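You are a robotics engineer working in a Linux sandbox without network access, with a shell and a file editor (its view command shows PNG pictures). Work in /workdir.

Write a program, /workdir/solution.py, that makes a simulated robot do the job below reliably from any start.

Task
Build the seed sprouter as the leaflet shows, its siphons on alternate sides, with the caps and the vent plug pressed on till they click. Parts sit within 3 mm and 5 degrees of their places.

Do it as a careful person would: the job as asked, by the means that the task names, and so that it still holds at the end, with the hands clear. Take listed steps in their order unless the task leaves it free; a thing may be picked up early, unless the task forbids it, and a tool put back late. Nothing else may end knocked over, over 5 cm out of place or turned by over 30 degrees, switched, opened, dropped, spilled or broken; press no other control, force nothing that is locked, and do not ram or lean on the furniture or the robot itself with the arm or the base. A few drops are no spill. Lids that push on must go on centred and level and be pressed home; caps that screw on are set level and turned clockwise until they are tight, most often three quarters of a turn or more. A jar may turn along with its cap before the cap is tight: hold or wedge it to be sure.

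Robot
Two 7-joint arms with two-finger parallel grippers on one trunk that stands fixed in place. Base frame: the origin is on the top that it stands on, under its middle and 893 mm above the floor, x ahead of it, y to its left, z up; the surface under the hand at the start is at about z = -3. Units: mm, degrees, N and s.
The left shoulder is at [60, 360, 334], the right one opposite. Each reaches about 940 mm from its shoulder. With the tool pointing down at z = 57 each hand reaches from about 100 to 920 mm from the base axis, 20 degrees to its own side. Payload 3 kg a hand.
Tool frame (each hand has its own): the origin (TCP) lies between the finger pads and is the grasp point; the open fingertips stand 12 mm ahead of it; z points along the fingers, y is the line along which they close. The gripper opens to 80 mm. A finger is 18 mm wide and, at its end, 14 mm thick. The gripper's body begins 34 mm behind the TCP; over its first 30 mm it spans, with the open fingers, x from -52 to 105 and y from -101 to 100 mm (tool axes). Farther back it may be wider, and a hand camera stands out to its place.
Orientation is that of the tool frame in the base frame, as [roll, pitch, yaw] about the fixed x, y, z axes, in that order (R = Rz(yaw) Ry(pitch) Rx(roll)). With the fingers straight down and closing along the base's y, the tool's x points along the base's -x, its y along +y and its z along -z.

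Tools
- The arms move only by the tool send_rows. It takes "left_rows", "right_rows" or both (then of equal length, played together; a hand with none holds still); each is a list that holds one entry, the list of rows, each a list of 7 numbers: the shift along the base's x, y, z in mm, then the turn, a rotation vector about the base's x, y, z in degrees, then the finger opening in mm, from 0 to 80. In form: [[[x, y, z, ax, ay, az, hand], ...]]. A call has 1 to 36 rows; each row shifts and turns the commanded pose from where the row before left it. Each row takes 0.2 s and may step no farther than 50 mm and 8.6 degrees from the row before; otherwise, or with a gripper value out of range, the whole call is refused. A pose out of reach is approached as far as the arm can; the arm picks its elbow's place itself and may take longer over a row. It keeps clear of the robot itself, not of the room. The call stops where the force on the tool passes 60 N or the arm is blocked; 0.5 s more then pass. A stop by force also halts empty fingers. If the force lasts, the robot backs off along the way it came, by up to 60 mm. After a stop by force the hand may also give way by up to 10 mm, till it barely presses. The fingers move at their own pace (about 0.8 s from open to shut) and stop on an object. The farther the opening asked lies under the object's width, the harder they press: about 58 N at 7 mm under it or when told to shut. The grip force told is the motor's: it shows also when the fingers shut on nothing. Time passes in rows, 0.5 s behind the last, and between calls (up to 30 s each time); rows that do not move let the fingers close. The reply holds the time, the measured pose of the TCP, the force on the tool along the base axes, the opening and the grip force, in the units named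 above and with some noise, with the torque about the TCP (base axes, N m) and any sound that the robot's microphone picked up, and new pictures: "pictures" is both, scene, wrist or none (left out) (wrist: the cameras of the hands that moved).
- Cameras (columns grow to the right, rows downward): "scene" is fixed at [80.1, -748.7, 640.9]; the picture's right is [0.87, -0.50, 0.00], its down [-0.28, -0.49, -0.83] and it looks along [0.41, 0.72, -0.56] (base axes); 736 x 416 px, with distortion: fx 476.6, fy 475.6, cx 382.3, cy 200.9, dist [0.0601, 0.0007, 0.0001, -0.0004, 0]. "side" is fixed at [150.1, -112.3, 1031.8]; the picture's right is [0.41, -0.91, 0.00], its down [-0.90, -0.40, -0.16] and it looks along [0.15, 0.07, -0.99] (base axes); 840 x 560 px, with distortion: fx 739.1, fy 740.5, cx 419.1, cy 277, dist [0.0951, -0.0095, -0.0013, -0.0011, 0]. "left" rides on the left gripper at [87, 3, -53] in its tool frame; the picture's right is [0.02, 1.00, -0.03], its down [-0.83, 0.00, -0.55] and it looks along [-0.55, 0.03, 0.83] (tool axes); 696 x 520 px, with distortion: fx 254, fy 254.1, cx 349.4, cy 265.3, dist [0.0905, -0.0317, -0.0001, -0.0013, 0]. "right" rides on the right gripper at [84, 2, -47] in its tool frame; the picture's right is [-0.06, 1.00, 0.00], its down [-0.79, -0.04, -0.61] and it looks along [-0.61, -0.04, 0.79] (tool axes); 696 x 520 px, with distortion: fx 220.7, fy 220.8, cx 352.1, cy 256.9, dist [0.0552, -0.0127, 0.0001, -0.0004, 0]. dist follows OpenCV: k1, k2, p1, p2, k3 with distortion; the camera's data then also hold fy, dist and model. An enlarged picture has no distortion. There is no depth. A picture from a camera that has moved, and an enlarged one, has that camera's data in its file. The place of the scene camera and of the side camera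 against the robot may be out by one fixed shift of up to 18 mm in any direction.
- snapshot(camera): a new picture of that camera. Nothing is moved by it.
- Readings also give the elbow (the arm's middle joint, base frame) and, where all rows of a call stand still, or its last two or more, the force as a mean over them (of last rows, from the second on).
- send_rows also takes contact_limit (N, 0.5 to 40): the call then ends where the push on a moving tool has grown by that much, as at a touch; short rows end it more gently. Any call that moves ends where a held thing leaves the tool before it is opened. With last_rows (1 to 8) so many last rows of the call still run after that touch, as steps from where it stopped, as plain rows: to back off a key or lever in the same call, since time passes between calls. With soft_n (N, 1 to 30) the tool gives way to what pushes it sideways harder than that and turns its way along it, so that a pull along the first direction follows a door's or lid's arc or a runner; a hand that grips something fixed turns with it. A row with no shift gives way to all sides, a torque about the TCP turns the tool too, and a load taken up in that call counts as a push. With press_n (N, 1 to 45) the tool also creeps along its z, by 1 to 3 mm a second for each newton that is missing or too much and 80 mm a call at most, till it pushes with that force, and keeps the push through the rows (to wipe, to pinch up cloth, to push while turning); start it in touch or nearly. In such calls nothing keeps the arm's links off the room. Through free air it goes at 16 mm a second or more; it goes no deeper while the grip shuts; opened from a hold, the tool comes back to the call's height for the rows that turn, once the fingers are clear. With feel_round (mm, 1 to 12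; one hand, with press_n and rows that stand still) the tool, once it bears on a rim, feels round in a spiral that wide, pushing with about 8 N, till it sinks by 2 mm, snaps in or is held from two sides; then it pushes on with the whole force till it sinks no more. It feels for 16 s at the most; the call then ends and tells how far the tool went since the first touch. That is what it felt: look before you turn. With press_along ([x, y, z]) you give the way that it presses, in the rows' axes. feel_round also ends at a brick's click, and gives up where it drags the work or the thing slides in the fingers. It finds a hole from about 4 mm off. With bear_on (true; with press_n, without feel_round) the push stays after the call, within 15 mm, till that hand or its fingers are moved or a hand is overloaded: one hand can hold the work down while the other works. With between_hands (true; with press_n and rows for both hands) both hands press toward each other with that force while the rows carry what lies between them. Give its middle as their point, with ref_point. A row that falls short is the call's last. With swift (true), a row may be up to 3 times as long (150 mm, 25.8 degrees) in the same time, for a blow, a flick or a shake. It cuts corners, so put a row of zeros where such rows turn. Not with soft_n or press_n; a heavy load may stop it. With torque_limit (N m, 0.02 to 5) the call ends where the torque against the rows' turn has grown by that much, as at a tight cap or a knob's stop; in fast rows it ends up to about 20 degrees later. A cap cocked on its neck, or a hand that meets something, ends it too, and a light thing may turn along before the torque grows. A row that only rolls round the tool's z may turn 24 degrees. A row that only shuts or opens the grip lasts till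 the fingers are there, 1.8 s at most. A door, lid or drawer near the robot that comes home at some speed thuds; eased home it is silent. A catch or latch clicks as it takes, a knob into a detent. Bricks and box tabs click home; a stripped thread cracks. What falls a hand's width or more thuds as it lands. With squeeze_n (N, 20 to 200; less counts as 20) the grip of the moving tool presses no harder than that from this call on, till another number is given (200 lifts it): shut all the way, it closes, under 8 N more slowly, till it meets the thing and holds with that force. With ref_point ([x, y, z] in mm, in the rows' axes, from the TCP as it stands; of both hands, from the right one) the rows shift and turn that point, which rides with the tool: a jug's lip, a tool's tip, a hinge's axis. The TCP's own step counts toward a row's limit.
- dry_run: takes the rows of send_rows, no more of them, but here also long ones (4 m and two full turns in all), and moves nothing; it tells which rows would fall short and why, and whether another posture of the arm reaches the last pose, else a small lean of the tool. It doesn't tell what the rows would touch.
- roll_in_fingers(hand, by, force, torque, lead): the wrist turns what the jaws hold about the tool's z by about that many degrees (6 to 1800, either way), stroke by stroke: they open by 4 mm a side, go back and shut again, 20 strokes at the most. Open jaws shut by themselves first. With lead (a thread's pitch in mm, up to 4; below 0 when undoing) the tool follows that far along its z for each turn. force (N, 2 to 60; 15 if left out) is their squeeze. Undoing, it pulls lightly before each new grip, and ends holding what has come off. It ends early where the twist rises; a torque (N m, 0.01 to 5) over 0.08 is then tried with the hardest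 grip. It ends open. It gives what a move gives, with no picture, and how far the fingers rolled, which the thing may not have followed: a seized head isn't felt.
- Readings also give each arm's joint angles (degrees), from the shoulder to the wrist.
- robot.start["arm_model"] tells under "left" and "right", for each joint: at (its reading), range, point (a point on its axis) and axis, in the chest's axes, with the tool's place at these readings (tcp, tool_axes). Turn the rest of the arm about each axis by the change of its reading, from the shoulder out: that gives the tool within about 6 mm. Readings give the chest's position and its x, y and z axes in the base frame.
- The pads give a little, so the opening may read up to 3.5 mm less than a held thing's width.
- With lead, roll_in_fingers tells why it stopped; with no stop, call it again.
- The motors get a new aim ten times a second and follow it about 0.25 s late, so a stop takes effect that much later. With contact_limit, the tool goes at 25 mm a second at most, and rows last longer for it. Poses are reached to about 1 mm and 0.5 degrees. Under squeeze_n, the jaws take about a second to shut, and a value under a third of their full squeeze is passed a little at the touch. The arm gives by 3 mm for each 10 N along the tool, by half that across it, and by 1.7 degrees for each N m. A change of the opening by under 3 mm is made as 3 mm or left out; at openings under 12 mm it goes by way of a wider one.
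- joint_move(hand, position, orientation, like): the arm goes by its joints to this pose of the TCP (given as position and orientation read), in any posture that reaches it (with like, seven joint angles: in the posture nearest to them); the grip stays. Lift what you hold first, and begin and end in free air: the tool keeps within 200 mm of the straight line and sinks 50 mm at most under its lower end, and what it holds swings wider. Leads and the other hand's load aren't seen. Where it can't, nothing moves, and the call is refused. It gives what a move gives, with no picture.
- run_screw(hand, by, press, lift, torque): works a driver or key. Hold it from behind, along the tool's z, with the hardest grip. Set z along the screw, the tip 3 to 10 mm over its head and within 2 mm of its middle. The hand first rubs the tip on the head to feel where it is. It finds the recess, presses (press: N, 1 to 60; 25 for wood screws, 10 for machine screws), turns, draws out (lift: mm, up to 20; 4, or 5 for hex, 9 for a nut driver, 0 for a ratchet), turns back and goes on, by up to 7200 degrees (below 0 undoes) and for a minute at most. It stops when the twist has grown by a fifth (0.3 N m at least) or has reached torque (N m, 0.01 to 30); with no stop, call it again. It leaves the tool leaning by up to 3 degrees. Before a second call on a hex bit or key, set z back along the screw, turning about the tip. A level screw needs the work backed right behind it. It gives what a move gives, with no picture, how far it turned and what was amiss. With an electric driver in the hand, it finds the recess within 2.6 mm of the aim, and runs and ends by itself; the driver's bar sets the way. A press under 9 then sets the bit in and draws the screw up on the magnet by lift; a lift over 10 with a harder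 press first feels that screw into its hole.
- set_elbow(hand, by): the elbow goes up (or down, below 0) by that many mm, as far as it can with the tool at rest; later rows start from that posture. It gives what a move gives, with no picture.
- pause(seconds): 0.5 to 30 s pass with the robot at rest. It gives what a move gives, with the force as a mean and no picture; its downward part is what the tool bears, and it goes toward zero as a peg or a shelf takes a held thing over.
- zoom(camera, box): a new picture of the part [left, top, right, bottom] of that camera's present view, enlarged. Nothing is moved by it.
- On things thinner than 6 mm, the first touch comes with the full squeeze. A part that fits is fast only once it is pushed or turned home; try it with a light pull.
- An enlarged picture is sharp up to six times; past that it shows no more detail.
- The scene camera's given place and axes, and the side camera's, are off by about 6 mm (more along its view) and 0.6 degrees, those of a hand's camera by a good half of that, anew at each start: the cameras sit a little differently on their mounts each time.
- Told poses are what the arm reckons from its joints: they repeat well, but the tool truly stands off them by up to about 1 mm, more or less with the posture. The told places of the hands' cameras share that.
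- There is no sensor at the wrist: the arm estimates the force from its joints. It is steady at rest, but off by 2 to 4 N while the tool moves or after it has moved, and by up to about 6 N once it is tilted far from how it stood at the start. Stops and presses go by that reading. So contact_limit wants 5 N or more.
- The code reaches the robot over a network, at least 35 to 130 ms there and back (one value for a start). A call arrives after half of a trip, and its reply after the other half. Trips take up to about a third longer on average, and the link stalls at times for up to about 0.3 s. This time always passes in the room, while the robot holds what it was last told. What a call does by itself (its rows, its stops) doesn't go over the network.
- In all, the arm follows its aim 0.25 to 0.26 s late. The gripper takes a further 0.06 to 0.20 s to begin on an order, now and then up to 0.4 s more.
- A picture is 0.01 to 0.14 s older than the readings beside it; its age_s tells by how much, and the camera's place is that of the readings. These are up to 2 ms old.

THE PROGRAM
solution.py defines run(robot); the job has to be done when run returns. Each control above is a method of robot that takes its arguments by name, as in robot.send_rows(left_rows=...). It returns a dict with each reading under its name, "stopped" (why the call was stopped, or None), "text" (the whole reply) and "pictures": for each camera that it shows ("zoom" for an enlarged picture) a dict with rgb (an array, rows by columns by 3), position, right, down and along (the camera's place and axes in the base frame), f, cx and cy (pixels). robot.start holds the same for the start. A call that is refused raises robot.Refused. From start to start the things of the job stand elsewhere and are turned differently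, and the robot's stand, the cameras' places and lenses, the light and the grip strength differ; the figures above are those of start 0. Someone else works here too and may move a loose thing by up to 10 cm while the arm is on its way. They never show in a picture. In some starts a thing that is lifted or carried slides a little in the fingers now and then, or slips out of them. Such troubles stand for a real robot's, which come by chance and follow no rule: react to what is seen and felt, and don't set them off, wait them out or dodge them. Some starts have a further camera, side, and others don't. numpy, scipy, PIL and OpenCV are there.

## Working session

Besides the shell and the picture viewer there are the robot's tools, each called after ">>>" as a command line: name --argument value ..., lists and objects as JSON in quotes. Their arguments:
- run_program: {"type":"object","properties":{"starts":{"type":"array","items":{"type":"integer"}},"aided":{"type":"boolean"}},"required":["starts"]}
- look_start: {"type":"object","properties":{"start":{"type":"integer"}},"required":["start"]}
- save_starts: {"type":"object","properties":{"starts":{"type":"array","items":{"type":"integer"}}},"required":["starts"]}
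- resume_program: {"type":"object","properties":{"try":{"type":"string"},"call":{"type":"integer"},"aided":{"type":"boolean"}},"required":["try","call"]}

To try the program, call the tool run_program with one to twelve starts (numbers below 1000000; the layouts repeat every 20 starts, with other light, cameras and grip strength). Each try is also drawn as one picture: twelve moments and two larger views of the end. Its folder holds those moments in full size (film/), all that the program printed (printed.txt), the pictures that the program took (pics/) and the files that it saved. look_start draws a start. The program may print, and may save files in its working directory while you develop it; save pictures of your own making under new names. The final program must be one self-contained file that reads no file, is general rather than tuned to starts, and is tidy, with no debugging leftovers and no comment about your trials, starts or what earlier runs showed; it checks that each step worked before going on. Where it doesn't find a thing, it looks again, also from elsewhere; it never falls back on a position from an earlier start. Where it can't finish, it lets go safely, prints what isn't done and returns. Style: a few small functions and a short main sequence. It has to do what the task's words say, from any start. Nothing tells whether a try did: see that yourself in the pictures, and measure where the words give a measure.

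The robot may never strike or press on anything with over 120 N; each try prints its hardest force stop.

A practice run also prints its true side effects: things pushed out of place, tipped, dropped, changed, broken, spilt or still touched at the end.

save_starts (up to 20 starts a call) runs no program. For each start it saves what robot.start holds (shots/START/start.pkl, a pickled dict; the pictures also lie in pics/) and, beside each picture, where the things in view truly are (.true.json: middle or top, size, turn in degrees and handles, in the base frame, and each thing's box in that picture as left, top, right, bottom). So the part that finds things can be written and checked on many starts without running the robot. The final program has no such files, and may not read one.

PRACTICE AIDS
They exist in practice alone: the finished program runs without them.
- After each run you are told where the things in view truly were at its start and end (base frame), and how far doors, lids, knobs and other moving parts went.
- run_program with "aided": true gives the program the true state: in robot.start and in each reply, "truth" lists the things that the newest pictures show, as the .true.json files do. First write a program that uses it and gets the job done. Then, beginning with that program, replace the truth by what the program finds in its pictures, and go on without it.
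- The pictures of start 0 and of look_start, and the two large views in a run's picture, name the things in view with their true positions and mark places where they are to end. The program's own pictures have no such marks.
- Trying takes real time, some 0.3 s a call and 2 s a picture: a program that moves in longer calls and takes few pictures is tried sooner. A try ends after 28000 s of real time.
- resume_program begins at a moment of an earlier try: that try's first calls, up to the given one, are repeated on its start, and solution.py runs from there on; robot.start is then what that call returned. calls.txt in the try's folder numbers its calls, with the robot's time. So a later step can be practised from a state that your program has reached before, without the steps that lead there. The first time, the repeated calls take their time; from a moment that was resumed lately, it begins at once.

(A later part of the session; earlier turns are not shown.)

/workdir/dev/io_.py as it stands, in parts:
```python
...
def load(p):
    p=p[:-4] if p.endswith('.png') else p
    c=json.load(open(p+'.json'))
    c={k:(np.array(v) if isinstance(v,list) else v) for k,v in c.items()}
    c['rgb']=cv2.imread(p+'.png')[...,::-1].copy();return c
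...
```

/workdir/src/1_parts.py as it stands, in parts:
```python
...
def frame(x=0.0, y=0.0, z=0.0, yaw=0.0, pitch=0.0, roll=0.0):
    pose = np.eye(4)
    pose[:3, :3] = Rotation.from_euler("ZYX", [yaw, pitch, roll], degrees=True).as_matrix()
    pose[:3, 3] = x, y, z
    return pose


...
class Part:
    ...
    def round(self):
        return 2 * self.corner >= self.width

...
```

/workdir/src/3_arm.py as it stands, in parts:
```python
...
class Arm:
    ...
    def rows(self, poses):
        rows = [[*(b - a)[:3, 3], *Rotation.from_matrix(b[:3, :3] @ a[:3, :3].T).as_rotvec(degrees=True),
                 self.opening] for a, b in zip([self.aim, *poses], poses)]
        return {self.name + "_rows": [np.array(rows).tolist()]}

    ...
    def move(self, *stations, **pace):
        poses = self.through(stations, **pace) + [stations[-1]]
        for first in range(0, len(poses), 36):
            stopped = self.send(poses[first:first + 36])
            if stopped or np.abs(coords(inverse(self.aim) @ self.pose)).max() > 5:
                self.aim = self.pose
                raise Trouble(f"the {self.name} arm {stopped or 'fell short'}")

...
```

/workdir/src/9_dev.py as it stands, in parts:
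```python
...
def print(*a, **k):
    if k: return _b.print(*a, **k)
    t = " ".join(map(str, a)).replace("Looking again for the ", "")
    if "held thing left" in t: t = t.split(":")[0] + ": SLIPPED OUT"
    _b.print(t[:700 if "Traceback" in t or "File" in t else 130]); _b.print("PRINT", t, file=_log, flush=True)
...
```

```bash
cd /workdir && cat src/2_vision.py
```

```text
# ---------------------------------------------------------------- pictures

class View:
    """A picture, with the camera's told pose corrected by the error of its mount."""

    def __init__(self, picture, mount):
        told = frame(*picture["position"])
        axes = np.c_[picture["right"], picture["down"], picture["along"]]
        told[:3, :3] = Rotation.from_matrix(axes).as_matrix()
        self.pose = told @ mount
        self.eye = self.pose[:3, 3]
        self.focal = np.array([picture["f"], picture.get("fy", picture["f"])])
        self.centre = np.array([picture["cx"], picture["cy"]]) - 0.5
        self.dist = np.asarray(picture.get("dist", np.zeros(5)), float)
        self.lab = cv2.cvtColor(np.float32(picture["rgb"]) / 255, cv2.COLOR_RGB2Lab)

    def project(self, points):
        x, y, z = np.moveaxis(apply(inverse(self.pose), points), -1, 0)
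        z = np.maximum(z, 0.55 * np.hypot(x, y))
        x, y = x / z, y / z
        k1, k2, p1, p2, k3 = self.dist
        r = x * x + y * y
        gain = 1 + r * (k1 + r * (k2 + r * k3)) + 2 * (p1 * y + p2 * x)
        return np.stack([x * gain + p2 * r, y * gain + p1 * r], -1) * self.focal + self.centre

    def rays(self, pixels):
        flat = ((pixels - self.centre) / self.focal)[:, None]
        flat = cv2.undistortPointsIter(flat, np.eye(3), self.dist, None, None, (3, 30, 1e-6))
        return unit(np.c_[flat[:, 0], np.ones(len(flat))])

    def sample(self, pixels):
        """The colours at an array of pixels; NaN where the picture shows nothing of use."""
        return cv2.remap(self.lab, np.float32(pixels), None, cv2.INTER_LINEAR, borderValue=[np.nan] * 3)

    def hide(self, points):
        cv2.fillConvexPoly(self.lab, cv2.convexHull(np.int32(self.project(points))), [np.nan] * 3)


def blur(image, sigma):
    """Gaussian blur that leaves out NaN."""
    known = np.isfinite(image)
    weight = cv2.GaussianBlur(np.float32(known), (0, 0), sigma)
    return cv2.GaussianBlur(np.float32(np.where(known, image, 0)), (0, 0), sigma) / (weight + 1e-6)


def matched_rays(views):
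    """Features seen in two views: the views' numbers and the rays in each camera's frame."""
    sift = cv2.SIFT_create(2500, contrastThreshold=0.02, enable_precise_upscale=True)
    rays, marks, matches = [], [], []
    for view in views:
        spots, mark = sift.detectAndCompute(np.uint8(2.55 * view.lab[..., 0]), None)
        rays.append(view.rays(np.array([spot.pt for spot in spots])))
        marks.append(np.sqrt(mark / mark.sum(1, keepdims=True)))
    for i, j in itertools.combinations(range(len(views)), 2):
        for best, second in cv2.BFMatcher().knnMatch(marks[i], marks[j], k=2):
            a, b = rays[i][best.queryIdx], rays[j][best.trainIdx]
            if best.distance < 0.8 * second.distance and min(a[2], b[2]) > 0.6:
                matches.append((i, j, a, b))
    if len(matches) < 100:
        raise Trouble("the hand's camera shows too little to be calibrated")
    return [np.array(column) for column in zip(*matches)]


def mount_error(views):
    """The correction of a hand camera's pose that makes the rays to each feature meet."""
    i, j, ray_i, ray_j = matched_rays(views)
    spread = np.r_[[3] * 3 + [0.4] * 3, ([0.15] * 3 + [0.025] * 3) * len(views)]

    def misses(x):
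        poses = np.array([v.pose @ frame(*x[:6] + own) for v, own in zip(views, x[6:].reshape(-1, 6))])
        a, b = (np.einsum("nij,nj->ni", poses[k, :3, :3], ray) for k, ray in ((i, ray_i), (j, ray_j)))
        base = poses[j, :3, 3] - poses[i, :3, 3]
        across = np.c_[np.cross(base, a), np.cross(base, b)]
        return views[0].focal[0] * np.sum(unit(across)[:, :3] * b, 1)

    x = 0 * spread
    for limit in (8, 4, 2, 1, 0.8, 0.7):
        weight = np.maximum(0, 1 - (misses(x) / limit) ** 2) * 2.6 / limit
        x = least_squares(lambda x: np.r_[weight * misses(x), x / spread], x).x
    return frame(*x[:6])


# ---------------------------------------------------------------- finding and measuring parts

def candidates(view, kind, ground, region, count):
    """The likeliest poses of a part that stands in a region of the ground frame's plane."""
    step = 1 if kind.round else 2
    white = kind.tint[0] > 0
    height = kind.high if white else (kind.low + kind.high) / 2
    spots = lattice(*(np.arange(a, b, step) for a, b in np.transpose(region)), [height])[:, :, 0]
    image = view.sample(view.project(apply(ground, spots))) @ np.float32(kind.tint)
    sigma = 0.9 if white else 1.8
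    slopes = np.array(np.gradient(blur(image, sigma))) * 2.5 * sigma * np.isfinite(image)
    slopes /= np.hypot(*slopes) + (3 if white else 12)
    points, normals = kind.outline()
    half, yaws, scores = int(0.75 * kind.width / step), range(0, 1 if kind.round else 90, 3), []
    for yaw in yaws:
        cells = np.int32(np.round(apply(frame(yaw=yaw), points)[:, :2] * kind.scale / step)) + half
        kernels = np.zeros((2, 2 * half + 1, 2 * half + 1), np.float32)
        for kernel, normal in zip(kernels, apply(frame(yaw=yaw), normals).T):
            np.add.at(kernel, tuple(cells.T), -normal / len(cells))
        scores.append(sum(cv2.filter2D(s, -1, k, borderType=cv2.BORDER_CONSTANT) for s, k in zip(slopes, kernels)))
    score, turn, found = np.max(scores, 0), np.argmax(scores, 0), []
    while len(found) < count and score.max() > 0.35:
        cell = np.unravel_index(score.argmax(), score.shape)
        found.append(replace(kind, pose=ground @ frame(*spots[cell][:2], yaw=yaws[turn[cell]]), support=score[cell]))
        score[np.linalg.norm(spots - spots[cell], axis=-1) < 0.7 * kind.width] = 0
    return found


def contour(view, part):
    """Yields points on the part's silhouette, in its own frame, each with its outward direction in the picture."""
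    pieces = part.pieces()
    shapes = [np.float32(view.project(part.at(piece))) for piece in pieces]
    for piece, shape in zip(pieces, shapes):
        corners = piece[cv2.convexHull(shape, returnPoints=False)[:, 0]]
        sights = unit(corners - apply(inverse(part.pose), view.eye))
        way = np.cumsum(np.linalg.norm(np.cross(corners - np.roll(corners, 1, 0), sights), axis=1))
        spots = np.linspace(0, way[-1], 64 if part.round else 144, endpoint=False)
        points = np.transpose([np.interp(spots, way, axis, period=way[-1]) for axis in corners.T])
        pixels = view.project(part.at(points))
        outward = unit((np.roll(pixels, -1, 0) - np.roll(pixels, 1, 0))[:, ::-1] * [1, -1])
        others = [cv2.convexHull(other) for other in shapes if other is not shape]
        for row, pixel in zip(np.c_[points, outward], pixels):
            if all(cv2.pointPolygonTest(other, pixel, True) < -2 for other in others):
                yield row


def silhouette(view, part, reach):
    """The points and directions of the part's contour, the pixels within reach where its tint
    falls off most, and by how much it does."""
    points, outward = np.hsplit(np.array(list(contour(view, part))), [3])
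    pixels = view.project(part.at(points))
    per_mm = view.focal[0] / np.linalg.norm(part.pose[:3, 3] - view.eye)
    gap = int(np.clip(0.6 * per_mm, 3, 6))
    offsets = np.arange(-int(reach * per_mm) - gap, int(reach * per_mm) + gap + 0.1, 0.5)
    lines = view.sample(pixels[:, None] + offsets[:, None] * outward[:, None]) @ np.float32(part.tint)
    ramp = np.sin(np.linspace(np.pi, -np.pi, 2 * gap + 3))[1:-1]
    falls = np.lib.stride_tricks.sliding_window_view(lines, len(ramp), 1) @ (ramp / ramp[:gap].sum())
    seen = np.isfinite(falls[:, falls.shape[1] // 2])
    falls = np.nan_to_num(falls)
    edges = pixels + offsets[gap + falls.argmax(1), None] * outward
    return points[seen], outward[seen] / per_mm, edges[seen], falls.max(1)[seen]


def fit(part, views, spread, reach):
    """Move a part onto its silhouette in the views; spread tells how far its x, y, z, yaw, pitch,
    roll and scale may be out."""
    spread = np.maximum(spread, 1e-4)

    def moved(x):
        return replace(part, pose=part.pose @ frame(*(x * spread)[:6]), scale=part.scale + x[6] * spread[6])

    def misses(x):
        return np.concatenate([np.sum((view.project(moved(x).at(points)) - edges) * outward, 1)
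                               for view, (points, outward, edges, _) in zip(views, found)])

    x = np.zeros(7)
    tolerance = 0.9 if part.round else max(1, np.linalg.norm(views[0].eye - part.pose[:3, 3]) / 200)
    for limit in np.geomspace(reach, 1.4 * tolerance, 5):
        found = [silhouette(view, moved(x), limit) for view in views]
        clear = np.concatenate([f[3] for f in found]) > (2.5 if part.tint[0] else 6)
        if clear.sum() < 12:
            return replace(part, support=0.0)
        for width in (limit, limit / 2, limit / 3):
            weight = clear / (1 + (misses(x) / width) ** 2) / limit
            x = least_squares(lambda x: np.r_[weight * misses(x), x / 2], x, method="lm", xtol=1e-3).x
    return replace(moved(x), support=np.mean(clear * 0.5 ** (misses(x) / tolerance) ** 2))


def refind(part, views, spread):
    part = fit(part, views, spread, 4)
    if part.support < 0.5:
        raise Trouble(f"the {part.name} is no longer where it was")
    return part


def best(parts):
    return max(parts, key=lambda part: part.support)


def lightness(view, part, x, z, radius):
    """The picture's lightness over a level disc on the part, by angle and radius."""
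    disc = np.exp(1j * np.linspace(0, 2 * np.pi, 40))[:, None] * np.arange(0, radius, 0.4) + x
    return view.sample(view.project(part.at(np.stack([disc.real, disc.imag, 0 * disc.real + z], -1))))[..., 0]


def fit_leaning(guess, views):
    """The pose of a tier or the lid, which may lean any way and lie at any height."""
    leans = [frame(yaw=yaw) @ frame(pitch=25) @ frame(yaw=-yaw) for yaw in range(0, 360, 45)]
    fits = [replace(guess, pose=guess.pose @ lean) for lean in [frame(), *leans]]
    for reach in (25, 12, 5):
        fits = [fit(part, views, [15, 15, 15, 15, 15, 15, 0], reach) for part in fits]
    return siphon_ahead(best(fits), views[0])


def fit_fallen(guess, views):
    """The pose and stance of a cap or the plug, which may stand on either end or lie on its side."""
    spread = [5, 5, 10, 0, 0, 0, 0]
    upright = fit(fit(guess, views, spread, 8), views, spread, 4)
    lying = [replace(guess, pose=guess.pose @ frame(yaw=yaw), stance=stance)
             for stance in ((53, 72, 90) if guess.inset else (90,)) for yaw in range(0, 360, 30)]
    for reach in (8, 4, 4):
        lying = [fit(part, views, [5, 5, 10, 15, 0, 0, 0], reach) for part in lying]
    log("STANCES", np.array([p.support for p in [upright, *lying]]))
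    if best(lying).support > upright.support:
        return best(lying)
    face = lightness(views[0], upright, 0, guess.top, guess.width / 2 - 3)
    log("FACE", np.ptp(np.nanmean(face, 0)))
    if np.ptp(np.nanmean(face, 0)) > 4:
        return fit(replace(upright, pose=raised(upright.pose, guess.low), stance=180), views, spread, 4)
    return upright


def siphon_ahead(part, view):
    """A tier, turned by quarters so that its x points to the siphon; any other part as it is."""
    if "tier" not in part.name:
        return part
    turns = [replace(part, pose=part.pose @ frame(yaw=yaw)) for yaw in range(0, 360, 90)]
    marks = [np.nanmean(np.diff(blur(lightness(view, t, SIPHON_OFFSET, SIPHON_FOOT, 12), 1.5)) ** 2) for t in turns]
    log("siphon", np.array(marks) / max(marks))
    return turns[np.nanargmax(marks)]


def tier_order(view, sheet):
    """The tiers in the leaflet's order, and whether the lowest has its siphon on the right.

    Each tier fills two panels in turn. The second is centred on the siphon, so the tier
    reaches out to the other side."""
    spots = lattice(*(np.arange(a, b, 3) for a, b in LEAFLET.T), [0])[:, :, 0]
    page = view.sample(view.project(apply(sheet, spots)))
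    page = blur(page - np.nanmedian(page[80:-80], (0, 1)), 2.5)

    def tint(tier, panel, aside=0):
        row, column = divmod(panel, 4)
        likeness = page @ tier.tint - abs(page @ np.cross(tier.tint, [0.5, 0, 0]))
        return np.roll(np.maximum(likeness, 0), (-34 * column - aside, 30 * row), (0, 1))

    def match(order):
        return np.prod([tint(order[n // 2], n + 1) for n in range(6)], 0) ** (1 / 6)

    order = max(itertools.permutations(TIERS), key=lambda order: match(order).max())
    if match(order).max() < 8:
        return None
    leans = [(tint(tier, 2 * n + 2, -11) - tint(tier, 2 * n + 2, 11)).flat[match(order).argmax()]
             for n, tier in enumerate(order)]
    log("READ", [t.name for t in order], np.sort([match(o).max() for o in itertools.permutations(TIERS)])[-2:], np.array(leans))
    return order, leans[0] + leans[2] > 2 * leans[1]
```

```bash
cd /workdir && cat src/9_dev.py dev/mk.sh dev/elbow.py dev/fk.py; ls runs | tail -30
```

```text
# ================= development wrapper
import pickle as _pk, traceback as _tb
np.set_printoptions(precision=2, suppress=True, linewidth=220)
_log = open("log.txt", "w")
def log(*a):
    print(*[round(float(x), 2) if isinstance(x, (float, np.floating)) else x for x in a], file=_log, flush=True)
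    if a and str(a[0]).startswith("!"): print(*a)
TRUTH = {}
class _Proxy:
    def __init__(s, r): s.r = r; s.start = r.start; s.Refused = r.Refused; s.n = 0
    def __getattr__(s, name):
        def call(**k):
            s.n += 1
            r = getattr(s.r, name)(**k)
            if name in ("zoom", "snapshot"):
                for t in r.get("truth") or []:
                    if isinstance(t, dict) and "centre" in t: TRUTH[t["name"].split()[-1]] = (s.n, t["centre"], t.get("tilt"))
                for p in r["pictures"].values(): p["n"] = s.n
            elif name == "dry_run": log("  ", s.n, "dry", list(k)[0], r["text"][:170])
            else:
                h = k.get("hand") or ("left" if "left_rows" in k else "right")
                extra = {a: b for a, b in r.items() if not a.startswith(("left_", "right_", "chest", "head ", "text", "pict", "clock", "truth")) and "joints allow" not in a and b is not None and not a.startswith("stopped in")}
                if "stopped" in extra: extra["stopped"] = "contact" if "as was asked" in extra["stopped"] else extra["stopped"][11:220]
                log("  ", s.n, r.get("clock"), name[:5], h[0], {a: b for a, b in k.items() if a in ("contact_limit", "press_n", "feel_round")} or "", r[h + "_position"], "F", r[h + "_force"], "w", r[h + "_grip_width"], "q", np.int32(r[h + "_joint angles"]), extra or "")
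            return r
        return call
_vi = View.__init__
def _init(s, p, m): _vi(s, p, m); s.n = p.get("n"); s.rgb = p["rgb"]; s.mount = m; s.hidden = []
View.__init__ = _init
_vh = View.hide
def _hide(s, p): _vh(s, p); s.hidden.append(p)
View.hide = _hide
_fit = fit; _fits = []
def fit(part, views, spread, reach, *a, **k):
    new = _fit(part, views, spread, reach, *a, **k); q = new.support
    who = _tb.extract_stack()[-2].name
    if {"fit_fallen", "fit_leaning"} & {f.name for f in _tb.extract_stack()}: return new
    log("fit", who, part.name, [v.n for v in views], "score", part.support, "q", q, coords(new.pose), "d", coords(inverse(part.pose) @ new.pose), round(new.scale * 110, 2))
    _fits.append(dict(who=who, part=dict(vars(part)), new=new.pose, q=q, spread=spread, reach=reach, more=(a, k), views=[(v.n, v.mount, v.hidden) for v in views]))
    return new
_ff, _fl = fit_fallen, fit_leaning
def fit_fallen(part, views):
    new = (_ff if part.round else _fl)(part, views)
    log("fit fallen", part.name, [v.n for v in views], "score", part.support, "q", new.support, new.stance, coords(new.pose), "d", coords(inverse(part.pose) @ new.pose))
    log("TRUTH", TRUTH.get(part.name))
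    _fits.append(dict(who="fallen", part=dict(vars(part)), new=new.pose, stance=new.stance, q=new.support, views=[(v.n, v.mount, v.hidden) for v in views]))
    return new
fit_leaning = fit_fallen
import builtins as _b
def print(*a, **k):
    if k: return _b.print(*a, **k)
    t = " ".join(map(str, a)).replace("Looking again for the ", "")
    if "held thing left" in t: t = t.split(":")[0] + ": SLIPPED OUT"
    _b.print(t[:700 if "Traceback" in t or "File" in t else 130]); _b.print("PRINT", t, file=_log, flush=True)
SABOTAGE = dict(plug=3)
_sd = Bench.set_down
def _drop(s, arm, held, end):
    if not hasattr(s, "rng"): s.rng = np.random.default_rng(int(abs(arm.robot.start["left_position"][0]) * 10) + SEED); s.dropped = []
    key = len(s.stack)
    s.dropped.append(key)
    if s.dropped.count(key) - 1 + s.rng.random() > SABOTAGE.get(held.name.split()[-1], 0):
        return _sd(s, arm, held, end)
    arm.move(raised(arm.aim, 20), step=8)
    poses = arm.through(s.route(arm, arm.aim, raised(end @ inverse(held.pose), 45), held))
    k = s.rng.integers(0, len(poses))
    arm.move(*poses[:k + 1])
    print("DROP", held.name, coords(inverse(s.board) @ arm.pose @ held.pose)[:3].round())
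    arm.grip(arm.width + 8)
    raise Trouble("test drop")
Bench.set_down = _drop
SEED = 1
TIP = {}
_add = Bench.add
def _tip(s, kinds, side):
    n = TIP.get(len(s.stack), 0)
    if n:
        kind, n = n
        if not s.loose: s.survey(kinds, None)
        part = [p for p in s.loose if p.name == kind][0]
        s.loose.remove(part)
        for i in range(n):
            ends = [raised(place, 3) @ part.resting(part.stance + 68) @ inverse(part.resting(part.stance)) for place in s.free_places(part)]
            way = s.plan(part, ends)
            if not way: break
            s.carry(part, *way)
            c = way[2] @ part.resting(part.stance) @ frame(z=(part.low + part.top) / 2)
            guess = replace(part, pose=frame(*c[:2, 3], s.board[2, 3]), stance=0)
            v = s.look_down(s.arms[int(c[1, 3] < 0)], guess.at([0, 0, 300]), replace(guess, scale=8).hull() * [1, 1, 0])
            part = s.examine(candidates(v, guess, guess.pose, [[-38, -38], [38, 38]], 1)[0])
            print("TIPPED", kind, part.stance, round(part.support, 2), coords(inverse(s.board) @ part.pose).round(), "head", np.degrees(np.arctan2(*(inverse(s.board) @ c)[1::-1, 2])).round())
        s.loose.insert(0, part)
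    return _add(s, kinds, side)
Bench.add = _tip
_cand = candidates
def candidates(view, kind, ground, region, count):
    c = _cand(view, kind, ground, region, count)
    _fits.append(dict(who="cand", part=dict(vars(kind)), ground=ground, region=region, views=[(view.n, view.mount, view.hidden)]))
    return c
_me = mount_error
def mount_error(v):
    m = _me(v); log("mount", coords(m)); return m
_run = run
def run(robot):
    try: _run(_Proxy(robot))
    except Exception: log("!", _tb.format_exc()[-700:])
    _pk.dump(_fits, open("fits.pkl", "wb"))
cd /workdir
if [ "$1" = final ]; then cat src/[1-8]_*.py | grep -v '#DEV' | grep -v -E '^\s*log\(' > solution.py; else cat src/[1-9]_*.py > solution.py; fi
python3 -m py_compile solution.py
import sys; sys.path.insert(0,'/workdir/dev')
from fk import *
b=mock(2); R=[]
for pat in sys.argv[1:]:
  for f in sorted(glob.glob(f'runs/{pat}*/log.txt')):
    plan=''
    for l in open(f):
        if l.startswith('PLAN'): plan=' '.join(l.split()[1:])
        m=re.match(r'\s+(\d+) [\d.]+ \w+ ([lr]) .* q \[([^\]]*)\]',l)
        if m:
            arm=b.arms[m[2]=='r']; q=np.array(m[3].split(),float); P,pts=fk(arm.name,q)
            R.append((f[5:-8],plan,m[1],q.astype(int).tolist(),round(np.hypot(*pts[3,:2]-[25,0])),round(np.linalg.norm(arm.wrist(P)-arm.shoulder)),round(arm.bend(P))))
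for k,n in ((4,'mast'),(5,'stretch'),(6,'bend')):
    print(n); seen=set()
    for r in sorted(R,key=lambda r:r[k]):
        if r[:2] not in seen and len(seen)<8: seen.add(r[:2]); print('  ',*r)
import sys; sys.path.insert(0,'/workdir/dev')
from mock import *
M=pickle.load(open('/workdir/shots/2/start.pkl','rb'))['arm_model']
def fk(name,q):
    m=M[name]; T=np.eye(4); pts=[]
    for a,p,ax,qq in zip(m['at'],m['point'],m['axis'],q):
        pts.append(apply(T,p)+[0,0,334])
        R=np.eye(4); R[:3,:3]=Rotation.from_rotvec(unit(np.array(ax))*(qq-a),degrees=True).as_matrix()
        T=T@frame(*p)@R@frame(*-np.array(p))
    t=frame(*m['tcp']); t[:3,:3]=Rotation.from_matrix(np.array(m['tool_axes']).T).as_matrix()
    return frame(z=334)@T@t@TOOL_TO_HAND,np.array(pts)
if __name__=='__main__':
    b=mock(2); arm=b.arms[1]
    for q in ([24,11,-1,167,6,1,-135],[19,0,39,168,-24,60,-5],[15,4,17,173,-49,33,0],[97,20,-41,172,-21,29,-14],[-15,12,7,166,1,42,2],[15,15,-8,167,-39,-3,19]):
        q=np.array(q)+0.5*np.sign(q)
        P,pts=fk('right',q); body=apply(P,BODY_POINTS); d=np.linalg.norm(body[:,:2]-[60,-360],axis=1)
        print(coords(P).round(),'wrist',pts[5].round(),'r',np.linalg.norm(pts[5,:2]-[60,-360]).round(),'est',arm.wrist(P).round(),'stretch',np.linalg.norm(arm.wrist(P)-arm.shoulder).round(),'body',d.min().round(),body[d.argmin()].round(),'low',body[:,2].min().round())
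020_start8
020_start9
021_start100
021_start101
021_start102
021_start103
021_start104
021_start105
021_start106
021_start107
021_start108
021_start109
021_start110
021_start111
022_start0
022_start102
022_start106
022_start107
022_start12
022_start3
022_start4
022_start9
023_start0
023_start102
023_start106
023_start107
023_start12
023_start3
023_start4
023_start9
```

```bash
cd /workdir && python3 dev/elbow.py 021 020 && sed -n 1,45p runs/021_start100/log.txt | cut -c1-170
```

```text
mast
   021_start103 cap left [ 0. 0. 15. -100. 0. 0.] 172 [-73, -56, 104, 105, 50, 104, -14] 82 542 83
   021_start102  15 [-68, -47, 119, 83, -13, 95, -66] 93 634 100
   021_start104 cap right [ 0. 0. 15. -160. 0. 0.] 207 [-76, -48, 105, 103, 44, 104, -11] 112 553 87
   020_start8 cap left [ 0. 0. 15. 60. 0. 0.] 201 [-87, -53, 128, 83, 45, 100, 1] 113 626 88
   021_start108 cap left [ 0. 0. 15. 60. 0. 0.] 111 [-87, -52, 128, 83, 44, 99, 1] 115 626 87
   021_start106 cap right [ 0. 0. 15. 100. 0. 0.] 169 [66, 82, 32, 5, -12, 120, 38] 135 707 99
   021_start102 plug left [ -0.02 0.09 25.88 -80. -15. -0. ] 322 [-84, -42, 118, 92, 38, 104, -2] 140 598 92
   020_start9 cap left [ -0.52 0. 17.82 0. -28. 0. ] 273 [71, 65, 0, 51, -17, 98, -25] 150 703 96
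stretch
   020_start9 cap right [ 0.52 -0. 17.82 180. -28. 0. ] 285 [6, -1, 17, 167, 94, 24, -149] 345 194 -9
   020_start8 orange tier right [ 52.22 17. 28.11 -90. 15. 0. ] 286 [-31, -48, 98, 171, 70, 45, -92] 211 195 19
   020_start6 cap right [ -1.5 0. 17.94 180. 42. 0. ] 416 [18, 4, 14, 173, -48, 33, -1] 334 200 23
   021_start104 cap left [ 0. 0. 15. 20. 0. 0.] 145 [-8, -3, 55, 173, 20, 9, -51] 307 215 9
   021_start101 lid right [ 0. 0. 24.91 120. 0. 0. ] 269 [3, -3, 16, 173, 5, 10, -13] 348 218 10
   021_start109 lid right [ 0.09 0. 26.87 0. 15. 0. ] 236 [-17, -9, 3, 173, 3, 31, 1] 371 218 31
   020_start9 lid right [ 0.09 0. 26.89 0. 15. 0. ] 362 [-17, -9, 2, 173, 2, 30, 1] 373 218 30
   020_start8 green tier left [-17. -52.22 28.11 -0. 0. 0. ] 163 [40, -7, 5, 165, 77, 18, -53] 333 219 0
bend
   020_start9 cap right [ 0.52 -0. 17.82 180. -28. 0. ] 289 [6, 15, 14, 159, 111, 22, -172] 376 224 -23
   020_start10 green tier left [-52.91 17. 28.59 -90. 0. 0. ] 130 [50, 15, 8, 144, 113, 11, -91] 263 297 -19
   020_start8 green tier left [-17. -52.22 28.11 -0. 0. 0. ] 167 [42, 8, 7, 156, 99, 15, -74] 295 246 -13
   020_start9 cap left [ -0.52 0. 17.82 0. -28. 0. ] 264 [53, 44, 21, 122, 2, -9, -33] 215 487 -8
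   021_start104 cap left [ 0. 0. 15. 20. 0. 0.] 149 [20, 18, 2, 161, -77, 0, 21] 358 236 -6
   021_start108 cap left [ 0. 0. 15. 60. 0. 0.] 101 [-58, -27, 136, 158, 89, 18, -40] 164 246 -6
   021_start104 cap right [ 0. 0. 15. -160. 0. 0.] 197 [-46, -36, 123, 159, 93, 30, -113] 167 242 -5
   020_start8 cap left [ 0. 0. 15. 60. 0. 0.] 191 [-57, -28, 135, 158, 89, 19, -37] 163 247 -5
   3 3.2 send_ l  [469.9, 470.1, 399.9] F [0.9, -0.9, 1.2] w 80.0 q [  0 -24 -13 133  -5  71  -9] 
   4 6.0 send_ r  [469.4, -470.6, 399.7] F [1.8, 0.5, -0.1] w 80.0 q [ -5 -24  -8 133  -3  70 -11] 
   5 7.9 send_ l  [420.9, 279.4, 309.7] F [1.2, 1.0, -0.4] w 80.0 q [ 18 -33  -6 155  -1  53 -31] 
   7 10.0 send_ l  [400.1, 59.4, 299.7] F [0.6, -0.1, 0.3] w 80.0 q [ 16 -19  26 144   2  45  40] 
   9 12.2 send_ l  [431.0, -20.7, 299.8] F [0.1, 0.4, 0.1] w 80.0 q [ 12   0  30 124  12  57  81] 
   11 16.3 send_ l  [430.9, 170.4, 299.8] F [0.1, -0.5, 1.3] w 80.0 q [ 12 -16  16 139  -2  63 -41] 
   13 19.9 send_ l  [421.2, 50.2, 329.3] F [-2.4, -1.7, 0.5] w 80.0 q [ 22 -21  24 148 -51  37 -83] 
   15 22.2 send_ l  [400.5, -129.9, 328.8] F [-0.6, 1.0, 3.0] w 80.0 q [ 44  37  36  79 -59 119 -40] 
   17 24.0 send_ l  [360.3, -40.2, 328.7] F [0.8, -1.3, 2.1] w 80.0 q [ 22  14  41 103 -23  98 -21] 
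mount [-0.61  0.79  0.01 -0.36  0.11  0.36]
   19 28.9 send_ l  [390.0, -3.8, 326.6] F [0.4, 0.3, 1.2] w 80.0 q [ 15  13  30 102   5  98  21] 
   21 31.5 send_ l  [377.8, -122.3, 226.1] F [0.3, 2.3, 3.9] w 80.0 q [27 35 31 88 -1 92 29] 
   23 33.8 send_ l  [430.2, -8.0, 256.4] F [-0.9, -0.6, 0.2] w 80.0 q [ 16  23  28 100   1  92  21] 
fit find_dish dish [22, 24] score 0.82 q 0.99 [350.8  -46.35   5.15   9.52  -0.     0.  ] d [ 0.73 -0.47  5.15  0.52 -0.    0.  ] 109.56
   25 35.7 send_ l  [389.3, -66.1, 230.3] F [2.1, 1.6, 1.2] w 80.0 q [20 28 32 98  0 89 26] 
fit inspect dish [26] score 0.99 q 1.0 [350.66 -46.53   5.53 -80.44  -0.24  -0.04] d [ 0.16 -0.16  0.38  0.03 -0.24 -0.04] 109.56
   27 40.8 send_ l  [471.5, 469.8, 399.5] F [-0.9, -2.3, 0.1] w 80.0 q [-11 -23  -2 133  -1  70 -13] 
   28 41.6 joint l  [469.8, 469.8, 400.5] F [1.6, -0.7, -0.1] w 80.0 q [-14 -23   0 133   0  70 -15] 
   29 43.6 send_ r  [419.7, -280.5, 309.8] F [0.9, 0.9, 0.7] w 80.0 q [ 13 -33  -2 155   2  53 -34] 
   31 45.6 send_ r  [400.1, -60.1, 299.9] F [0.2, 0.7, 1.0] w 80.0 q [ 11 -20  31 144   5  45  38] 
   33 47.9 send_ r  [431.1, 20.0, 300.0] F [-0.6, -1.0, 1.3] w 80.0 q [  6   0  36 124  12  57  81] 
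   35 51.7 send_ r  [430.2, -170.8, 299.8] F [-0.6, 0.7, 0.8] w 80.0 q [  8 -17  20 140   0  63 -42] 
   37 55.3 send_ r  [420.3, -50.3, 329.3] F [-0.5, 1.5, 1.1] w 80.0 q [ 16 -22  30 148 -48  34 -85] 
   39 57.6 send_ r  [399.8, 130.0, 328.9] F [0.1, 0.6, -0.8] w 80.0 q [ 40  39  42  79 -62 121 -39] 
   41 59.4 send_ r  [360.3, 39.5, 328.9] F [0.0, 0.5, 0.1] w 80.0 q [ 15  16  49 103 -25  99 -19] 
mount [-0.69 -2.99  3.56 -0.02  0.02  0.34]
   43 64.6 send_ r  [390.0, -29.2, 240.5] F [-0.1, -1.1, 0.0] w 80.0 q [  3  16  39 114   1  86  21] 
fit inspect dish [44] score 0.99 q 1.0 [351.29 -47.13   5.22 -80.56  -0.02   0.08] d [ 0.86  0.35  0.07 -0.08 -0.02  0.08] 109.56
   45 69.1 send_ r  [468.8, -470.3, 398.9] F [0.5, 0.3, 0.6] w 80.0 q [-21 -24   6 133   2  70 -17] 
   46 70.1 joint r  [469.8, -470.7, 399.8] F [0.4, -0.4, 1.6] w 80.0 q [-15 -24   0 133   0  70 -15] 
   47 75.1 send_ l  [447.3, -45.0, 350.2] F [0.8, -1.3, 2.1] w 80.0 q [ -2  -2  50 119  -8  57  62] 
READ ['green tier', 'orange tier', 'purple tier'] [ 2.01 14.08] [  7.38 -13.49   8.05]
   49 78.0 send_ l  [345.6, 148.0, 313.6] F [1.9, -1.2, 0.1] w 80.0 q [ -1 -12  32 130  11  94   6] 
fit survey purple tier [51] score 0.66 q 0.99 [316.72 272.9    5.35   5.44  -0.     0.  ] d [-1.66 -2.61 -0.02 -1.08 -0.    0.  ] 109.56
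siphon [0.09 1.   0.04 0.04]
fit survey cap [52] score 0.79 q 0.9 [231.56 124.1    5.32 -80.38  -0.    -0.  ] d [ 0.18  0.61 -0.06  0.09 -0.   -0.  ] 109.56
fit survey cap [53] score 0.78 q 0.88 [227.04  91.47   5.32 -80.49  -0.    -0.  ] d [-0.39  0.75 -0.05 -0.01 -0.   -0.  ] 109.56
fit survey lid [54] score 0.91 q 1.0 [346.44 120.48   5.35   7.17  -0.     0.  ] d [ 0.29  0.26 -0.03  0.65 -0.    0.  ] 109.56
fit survey plug [55] score 0.4 q 0.47 [358.58 323.67   5.36 -80.47   0.    -0.  ] d [ 4.37 -0.11 -0.01  0.01  0.   -0.  ] 109.56
   56 82.7 send_ l  [469.0, 470.6, 400.0] F [-0.3, -2.2, 0.4] w 80.0 q [-22 -24   6 133   2  70 -17] 
   57 83.7 joint l  [469.5, 470.5, 400.2] F [-1.1, -0.4, -0.6] w 80.0 q [-16 -23   1 133   0  70 -15] 
   58 86.7 send_ r  [418.9, -249.9, 313.4] F [-0.1, -0.8, 1.1] w 80.0 q [ -3  -6  17 126   4  94   3] 
fit survey green tier [60] score 0.56 q 0.89 [ 426.8  -356.09    4.59  -15.83   -0.     -0.  ] d [-1.97  1.26 -0.78 -1.35 -0.   -0.  ] 109.56
siphon [0.04 1.   0.1  0.08]
fit survey orange tier [61] score 0.65 q 1.0 [ 394.06 -183.77    5.5   -68.58    0.      0.  ] d [ 0.45 -1.19  0.12 -0.1   0.    0.  ] 109.56
```

View /workdir/start0/pics/000_scene.png

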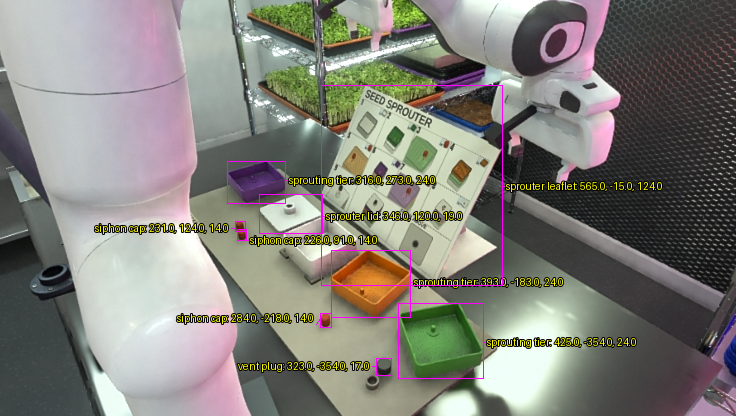

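```bash
cd /workdir && show(){ awk -v a=$2 -v b=$3 '($1+0>=a && $1+0<=b) || (p && /^PLAN/) {print; p=1} $1+0>b {p=0}' runs/$1/log.txt | sed -E 's/F \[[^]]*\]//' | cut -c1-150; echo; }; show 021_start102 1 19; show 021_start103 152 180; show 021_start104 190 209; python3 - <<'E'
import pickle
M=pickle.load(open('/workdir/shots/2/start.pkl','rb'))['arm_model']
for k,v in M['left'].items(): print(k,v)
E
```

```text
   3 3.3 send_ l  [469.1, 470.3, 400.3]  w 79.9 q [-19 -24   3 133   1  70 -16] 
   4 5.4 send_ r  [469.4, -470.0, 399.9]  w 79.9 q [ -5 -24  -8 133  -3  70 -11] 
   5 7.4 send_ l  [419.7, 279.4, 310.3]  w 79.9 q [  2 -33   9 155   9  54 -40] 
   7 9.5 send_ l  [400.3, 59.3, 300.0]  w 79.9 q [ -3 -24  45 144  14  46  31] 
   9 11.8 send_ l  [430.1, -20.6, 300.0]  w 79.9 q [-14  -1  56 124  12  57  80] 
   11 15.6 send_ l  [430.7, 170.0, 299.9]  w 79.9 q [ -8 -20  36 140   5  63 -47] 
   13 19.3 send_ l  [420.0, 50.0, 329.3]  w 79.9 q [  3 -27  43 149 -38  29 -92] 
   15 22.0 send_ l  [400.6, -130.1, 329.0]  w 79.9 q [-68 -47 119  83 -13  95 -66] 
   17 23.9 send_ l  [360.4, -40.0, 329.9]  w 79.9 q [-58 -26 108 104   1  93 -43] 
   19 30.2 send_ l  [389.1, -3.3, 327.0]  w 79.9 q [-73 -33 103 100  31 108  -3] 

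   152 252.7 joint r  [469.8, -470.3, 400.2]  w 80.0 q [-14 -24   0 133   0  70 -14] 
   153 dry left_rows every row is in reach
PLAN cap left [   0.    0.   15. -100.    0.    0.]
   154 258.3 send_ l  [379.9, -54.9, 189.9]  w 80.0 q [ 19  29  32 103   0  83  26] 
   156 263.3 send_ l  [469.9, 471.2, 399.2]  w 80.0 q [-14 -23   0 133   0  70 -15] 
   157 264.1 joint l  [469.4, 470.1, 400.1]  w 80.0 q [-14 -24   0 133   0  70 -14] 
   158 271.9 send_ l  [212.6, 76.2, 73.8]  w 80.0 q [ -19  -42  101  161   80   42 -167] 
   160 273.6 send_ l  [212.7, 76.2, 73.7]  w 30.4 q [ -19  -42  101  161   80   42 -168] 
   161 275.1 send_ l  [213.5, 76.0, 43.6]  w 30.4 q [ -27  -44  111  159   87   40 -172] 
   162 276.9 send_ l {'contact_limit': 12} [213.2, 76.2, 14.1]  w 30.4 q [ -32  -47  118  156   94   40 -176] 
   163 278.4 send_ l  [213.1, 76.2, 14.1]  w 15.6 q [ -32  -47  118  156   94   40 -176] 
   165 280.0 send_ l  [212.9, 75.8, 33.8]  w 15.6 q [ -29  -45  113  158   89   40 -173] 
   166 284.3 send_ l  [336.1, -9.3, 140.2]  w 15.6 q [-40 -52  96 139  67  58 -67] 
   168 285.7 send_ l  [335.8, -9.3, 125.0]  w 15.6 q [-42 -53  99 139  69  57 -68] 
   169 288.0 send_ l {'contact_limit': 12} [336.5, -9.3, 96.7]  w 15.6 q [-46 -52 104 138  72  53 -70] {'stopped': 'contact'}
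   170 289.3 send_ l  [336.5, -9.3, 96.7]  w 26.5 q [-46 -52 104 138  72  53 -70] 
   171 290.9 send_ l  [335.7, -9.5, 156.2]  w 26.5 q [-39 -50  93 139  64  58 -66] 
   172 293.8 send_ l  [373.7, -30.5, 181.9]  w 26.5 q [-73 -56 104 105  50 104 -14] 
   173 295.4 send_ l  [373.7, -30.5, 181.9]  w 79.6 q [-73 -56 104 105  50 104 -14] 
   175 298.9 send_ l  [336.5, -10.1, 154.9]  w 79.6 q [-40 -44  95 139  59  53 -83] 
   176 300.8 send_ l  [336.6, -10.0, 154.8]  w 0.0 q [-40 -44  95 139  59  53 -83] 
   177 302.2 send_ l  [336.2, -10.5, 139.8]  w 0.0 q [-42 -44  98 139  61  52 -84] 
   178 304.5 send_ l {'contact_limit': 12} [336.5, -10.2, 110.9]  w 0.0 q [-46 -44 104 139  64  49 -86] {'stopped': 'contact', 'heard': 'snap'}
   179 306.1 send_ l  [336.1, -10.2, 171.6]  w 0.0 q [-37 -43  92 139  56  55 -82] 
   180 309.4 send_ l  [375.0, -28.7, 183.3]  w 0.0 q [-73 -55 104 105  50 103 -14] 

   191 351.0 send_ r  [469.4, -469.2, 399.3]  w 79.9 q [-14 -24   0 133   0  70 -14] 
   192 351.9 joint r  [470.2, -470.5, 399.4]  w 79.9 q [-14 -23   0 133   0  70 -14] 
   193 357.1 send_ r  [241.6, -118.6, 81.0]  w 79.9 q [-14  -6  77 171  32  11 -71] 
   195 359.0 send_ r  [241.6, -118.7, 80.9]  w 31.2 q [-14  -6  77 171  32  11 -71] 
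   196 361.6 send_ r  [242.1, -119.5, 51.3]  w 31.2 q [ -37  -29  112  163   82   27 -105] 
   197 363.6 send_ r {'contact_limit': 12} [243.0, -120.0, 18.8]  w 31.2 q [ -46  -36  123  159   93   30 -113] 
   198 365.1 send_ r  [243.0, -120.0, 18.9]  w 16.1 q [ -46  -36  123  159   93   30 -113] 
   200 366.7 send_ r  [243.1, -120.6, 39.2]  w 16.1 q [ -42  -31  117  162   86   27 -109] 
   201 370.2 send_ r  [351.0, 4.5, 176.4]  w 16.1 q [-39 -36  92 140  51  50 -65] 
   203 371.8 send_ r  [351.3, 4.3, 161.5]  w 16.1 q [-42 -37  96 140  53  48 -66] 
   204 374.1 send_ r {'contact_limit': 12} [352.2, 3.7, 130.8]  w 16.1 q [-48 -37 103 140  56  45 -68] {'stopped': 'contact', 'heard': 'snap'}
   205 375.4 send_ r  [352.2, 3.6, 131.9]  w 27.2 q [-47 -37 103 140  56  45 -68] 
   206 377.0 send_ r  [351.9, 3.5, 191.3]  w 27.2 q [-37 -36  89 140  48  51 -64] 
   207 380.0 send_ r  [390.7, 21.5, 220.5]  w 27.2 q [-76 -48 105 103  44 104 -11] 
   208 381.8 send_ r  [390.7, 21.5, 220.4]  w 79.9 q [-76 -48 105 103  44 104 -11] 

at [18.29, 17.27, 3.84, 99.14, -1.27, 63.62, 22.52]
range [[-164.0, 164.0], [-99.0, 99.0], [-164.0, 164.0], [6.0, 174.0], [-164.0, 164.0], [-33.0, 179.0], [-209.0, 119.0]]
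point [[60.0, 360.0, 0.0], [60.0, 360.0, 0.0], [149.1, 330.6, 301.8], [222.0, 300.6, 277.4], [574.3, 156.5, 180.7], [574.3, 156.5, 180.7], [655.6, 122.8, 73.7]]
axis [[0.0, 0.0, -1.0], [0.3138, 0.9495, 0.0], [-0.2818, 0.0932, -0.9549], [0.3739, 0.9273, -0.0199], [-0.8276, 0.3432, 0.4441], [0.3831, 0.9237, 0.0], [-0.0002, 0.0, 1.0]]
slides [False, False, False, False, False, False, False]
tcp [655.6, 122.8, -26.3]
tool_axes [[-1.0, 0.0, -0.0002], [0.0, 1.0, 0.0], [0.0002, 0.0, -1.0]]
```

```bash
cd /workdir && cat src/1_parts.py src/2_vision.py src/3_arm.py > solution.py && cat >> solution.py <<'E'


def run(robot):
    arm = Arm(robot, "left", 1)
    arm.opening = round(arm.width)
    def show(t, r): print(t, r["clock"], r["left_position"], np.int32(r["left_joint angles"]), r["left_elbow"], r["stopped"], r["text"][:160].replace("\n", " "))
    show("start", robot.pause(seconds=0.5))
    for i in range(2):
        try: show("up", robot.set_elbow(hand="left", by=250))
        except robot.Refused as e: print("refused", e)
    goal = frame(400, -130, 330, -120, 60) if arm.pose[2, 3] > 250 else frame(373.7, -30.5, 181.9, -25, 35)
    d = robot.dry_run(**arm.rows([goal])); print({k: v for k, v in d.items()})
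    arm.move(goal)
    show("there", robot.pause(seconds=0.5))
    show("up", robot.set_elbow(hand="left", by=250))
E
sed -n '12,15p' runs/021_start102/calls.txt | cut -c1-100; sed -n '170,172p' runs/021_start103/calls.txt | cut -c1-100
```

```text
12 15.7 s snapshot
13 19.3 s send_rows
14 19.4 s snapshot
15 22.0 s send_rows
170 289.3 s send_rows
171 290.9 s send_rows
172 293.8 s send_rows
```

>>> resume_program --try "021_start102" --call 13

```text
start 102: the program ran to its end; ended at 27 s after 8 calls; force stops 0; side effects: none; picture: runs/024_start102/film.png
truly, at the start (base frame, mm): sprouting tier middle [346.0, -332.0, 17.0], turned 179.0 degrees; sprouting tier middle [394.0, 84.0, 17.0], turned -76.0 degrees; sprouting tier middle [422.0, 224.0, 17.0], turned 17.0 degrees; sprouter lid middle [355.0, -194.0, 12.0], turned 8.0 degrees; siphon cap middle [273.0, 172.0, 8.0], turned -169.0 degrees; siphon cap middle [262.0, 114.0, 8.0], turned 81.0 degrees; siphon cap middle [210.0, -214.0, 8.0], turned -146.0 degrees; vent plug middle [214.0, -345.0, 12.0], turned 102.0 degrees; sprouter leaflet middle [598.0, -100.0, 119.0], turned -97.0 degrees; drip dish middle [352.0, -55.0, 24.0], turned -96.0 degrees; sprouter kit board middle [322.0, -51.0, 0.0], turned -96.0 degrees
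truly, at the end (base frame, mm): sprouting tier middle [346.0, -332.0, 17.0], turned 179.0 degrees; sprouting tier middle [394.0, 84.0, 17.0], turned -76.0 degrees; sprouting tier middle [422.0, 224.0, 17.0], turned 17.0 degrees; sprouter lid middle [355.0, -194.0, 12.0], turned 8.0 degrees; siphon cap middle [273.0, 172.0, 8.0], turned -169.0 degrees; siphon cap middle [262.0, 114.0, 8.0], turned 81.0 degrees; siphon cap middle [210.0, -214.0, 8.0], turned -146.0 degrees; vent plug middle [214.0, -345.0, 12.0], turned 102.0 degrees; sprouter leaflet middle [598.0, -100.0, 119.0], turned -97.0 degrees; drip dish middle [352.0, -55.0, 24.0], turned -96.0 degrees; sprouter kit board middle [322.0, -51.0, 0.0], turned -96.0 degrees
start 20.6 [420.1, 50.2, 329.1] [  3 -27  43 149 -38  29 -92] [-37.0, 307.9, 641.8] None clock: 20.6 left_position: [420.1, 50.2, 329.1] left_orientation: [-179.9, -44.9, 9.8] left_force: [1.1, 2.0, 0.1] left_mean force: [1.11, 1.96, 0.07] left_torq
up 21.9 [420.3, 50.0, 329.5] [ 27 -20  20 148 -53  37 -82] [11.0, 352.9, 656.9] None clock: 21.9 left_position: [420.3, 50.0, 329.5] left_orientation: [180.0, -44.9, 9.9] left_force: [2.0, 1.6, 1.2] left_torque: [-0.31, 0.22, -0.37] left_grip_wi
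up 22.8 [420.2, 50.1, 329.4] [ 27 -20  20 148 -53  37 -82] [10.9, 351.9, 657.0] None clock: 22.8 left_position: [420.2, 50.1, 329.4] left_orientation: [180.0, -44.9, 9.9] left_force: [2.0, 1.6, 1.2] left_torque: [-0.3, 0.23, -0.37] left_grip_wid
{'stopped': None, 'text': 'every row is in reach', 'every row is in reach': '', 'pictures': {}}
there 26.2 [399.9, -129.7, 330.0] [ 47  36  32  79 -57 118 -41] [192.9, 151.6, 548.1] None clock: 26.2 left_position: [399.9, -129.7, 330.0] left_orientation: [180.0, -60.0, 60.1] left_force: [-0.1, 4.3, 1.3] left_mean force: [-0.1, 4.25, 1.25] left_t
up 27.3 [399.9, -129.6, 329.8] [ 54  34  22  79 -52 114 -43] [174.9, 147.1, 553.1] None clock: 27.3 left_position: [399.9, -129.6, 329.8] left_orientation: [-179.9, -60.0, 60.1] left_force: [0.2, 3.4, 1.5] left_torque: [-0.35, 0.24, -0.32] left_gri
```

>>> resume_program --try "021_start103" --call 171

```text
start 103: the program ran to its end; ended at 300 s after 8 calls; force stops 0; side effects: none; picture: runs/025_start103/film.png
truly, at the start (base frame, mm): sprouting tier middle [432.0, -335.0, 17.0], turned -47.0 degrees; sprouting tier middle [401.0, -187.0, 17.0], turned 113.0 degrees; sprouting tier middle [329.0, 125.0, 17.0], turned 105.0 degrees; sprouter lid middle [297.0, 261.0, 12.0], turned 93.0 degrees; siphon cap middle [191.0, 143.0, 8.0], turned 97.0 degrees; siphon cap middle [213.0, 75.0, 8.0], turned 17.0 degrees; siphon cap middle [278.0, -226.0, 8.0], turned -60.0 degrees; vent plug middle [294.0, -328.0, 10.0], turned -68.0 degrees; sprouter leaflet middle [568.0, -26.0, 118.0], turned -77.0 degrees; drip dish middle [342.0, -36.0, 24.0], turned -77.0 degrees
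truly, at the end (base frame, mm): sprouting tier middle [343.0, -35.0, 59.0], turned -77.0 degrees; sprouting tier middle [343.0, -34.0, 89.0], turned 104.0 degrees; sprouting tier middle [329.0, 125.0, 17.0], turned 105.0 degrees; sprouter lid middle [297.0, 261.0, 12.0], turned 93.0 degrees; siphon cap middle [349.0, -60.0, 60.0], turned -162.0 degrees; siphon cap middle [337.0, -9.0, 91.0], turned 117.0 degrees; siphon cap middle [278.0, -225.0, 8.0], turned -60.0 degrees; vent plug middle [294.0, -328.0, 10.0], turned -68.0 degrees; drip dish middle [342.0, -35.0, 24.0], turned -77.0 degrees; sprouter kit board middle [314.0, -42.0, 0.0], turned -77.0 degrees; sprouter leaflet middle [568.0, -26.0, 118.0], turned -77.0 degrees
truly, parts that move: misting bottle trigger turns from 0 (shut) to 20 (open) degrees: -0 at the start, -0 to -0 on the way, -0 at the end
start 292.1 [336.0, -9.8, 156.2] [-39 -50  93 139  64  58 -66] [-79.9, 139.9, 531.0] None clock: 292.1 left_position: [336.0, -9.8, 156.2] left_orientation: [179.9, 0.1, 103.6] left_force: [1.8, -0.2, -0.4] left_mean force: [1.68, -0.28, -0.37] left_
up 293.8 [336.3, -10.2, 156.4] [-50 -13 105 144  22  34 -39] [61.1, 238.0, 637.0] None clock: 293.8 left_position: [336.3, -10.2, 156.4] left_orientation: [179.8, 0.1, 103.6] left_force: [2.0, 0.4, 0.9] left_torque: [0.07, 0.31, -0.01] left_grip_w
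up 294.8 [336.2, -10.1, 156.4] [-60  -7 115 144  12  32 -32] [87.0, 256.0, 641.8] None clock: 294.8 left_position: [336.2, -10.1, 156.4] left_orientation: [179.8, 0.1, 103.6] left_force: [2.0, 0.2, 1.0] left_torque: [0.07, 0.34, -0.01] left_grip_w
{'stopped': None, 'text': 'every row is in reach', 'every row is in reach': '', 'pictures': {}}
there 298.3 [373.3, -30.3, 182.2] [-85 -34 125 108  34  90   0] [110.9, 135.9, 565.8] None clock: 298.3 left_position: [373.3, -30.3, 182.2] left_orientation: [-179.8, -35.1, 154.9] left_force: [0.0, 0.9, 0.5] left_mean force: [0.03, 0.79, 0.58] left_
up 299.7 [373.3, -30.1, 182.2] [-108  -24  152  109   21   83    8] [158.9, 184.0, 591.0] None clock: 299.7 left_position: [373.3, -30.1, 182.2] left_orientation: [-179.8, -35.1, 154.9] left_force: [0.1, 0.8, 0.4] left_torque: [-0.11, -0.01, -0.02] left_g
```

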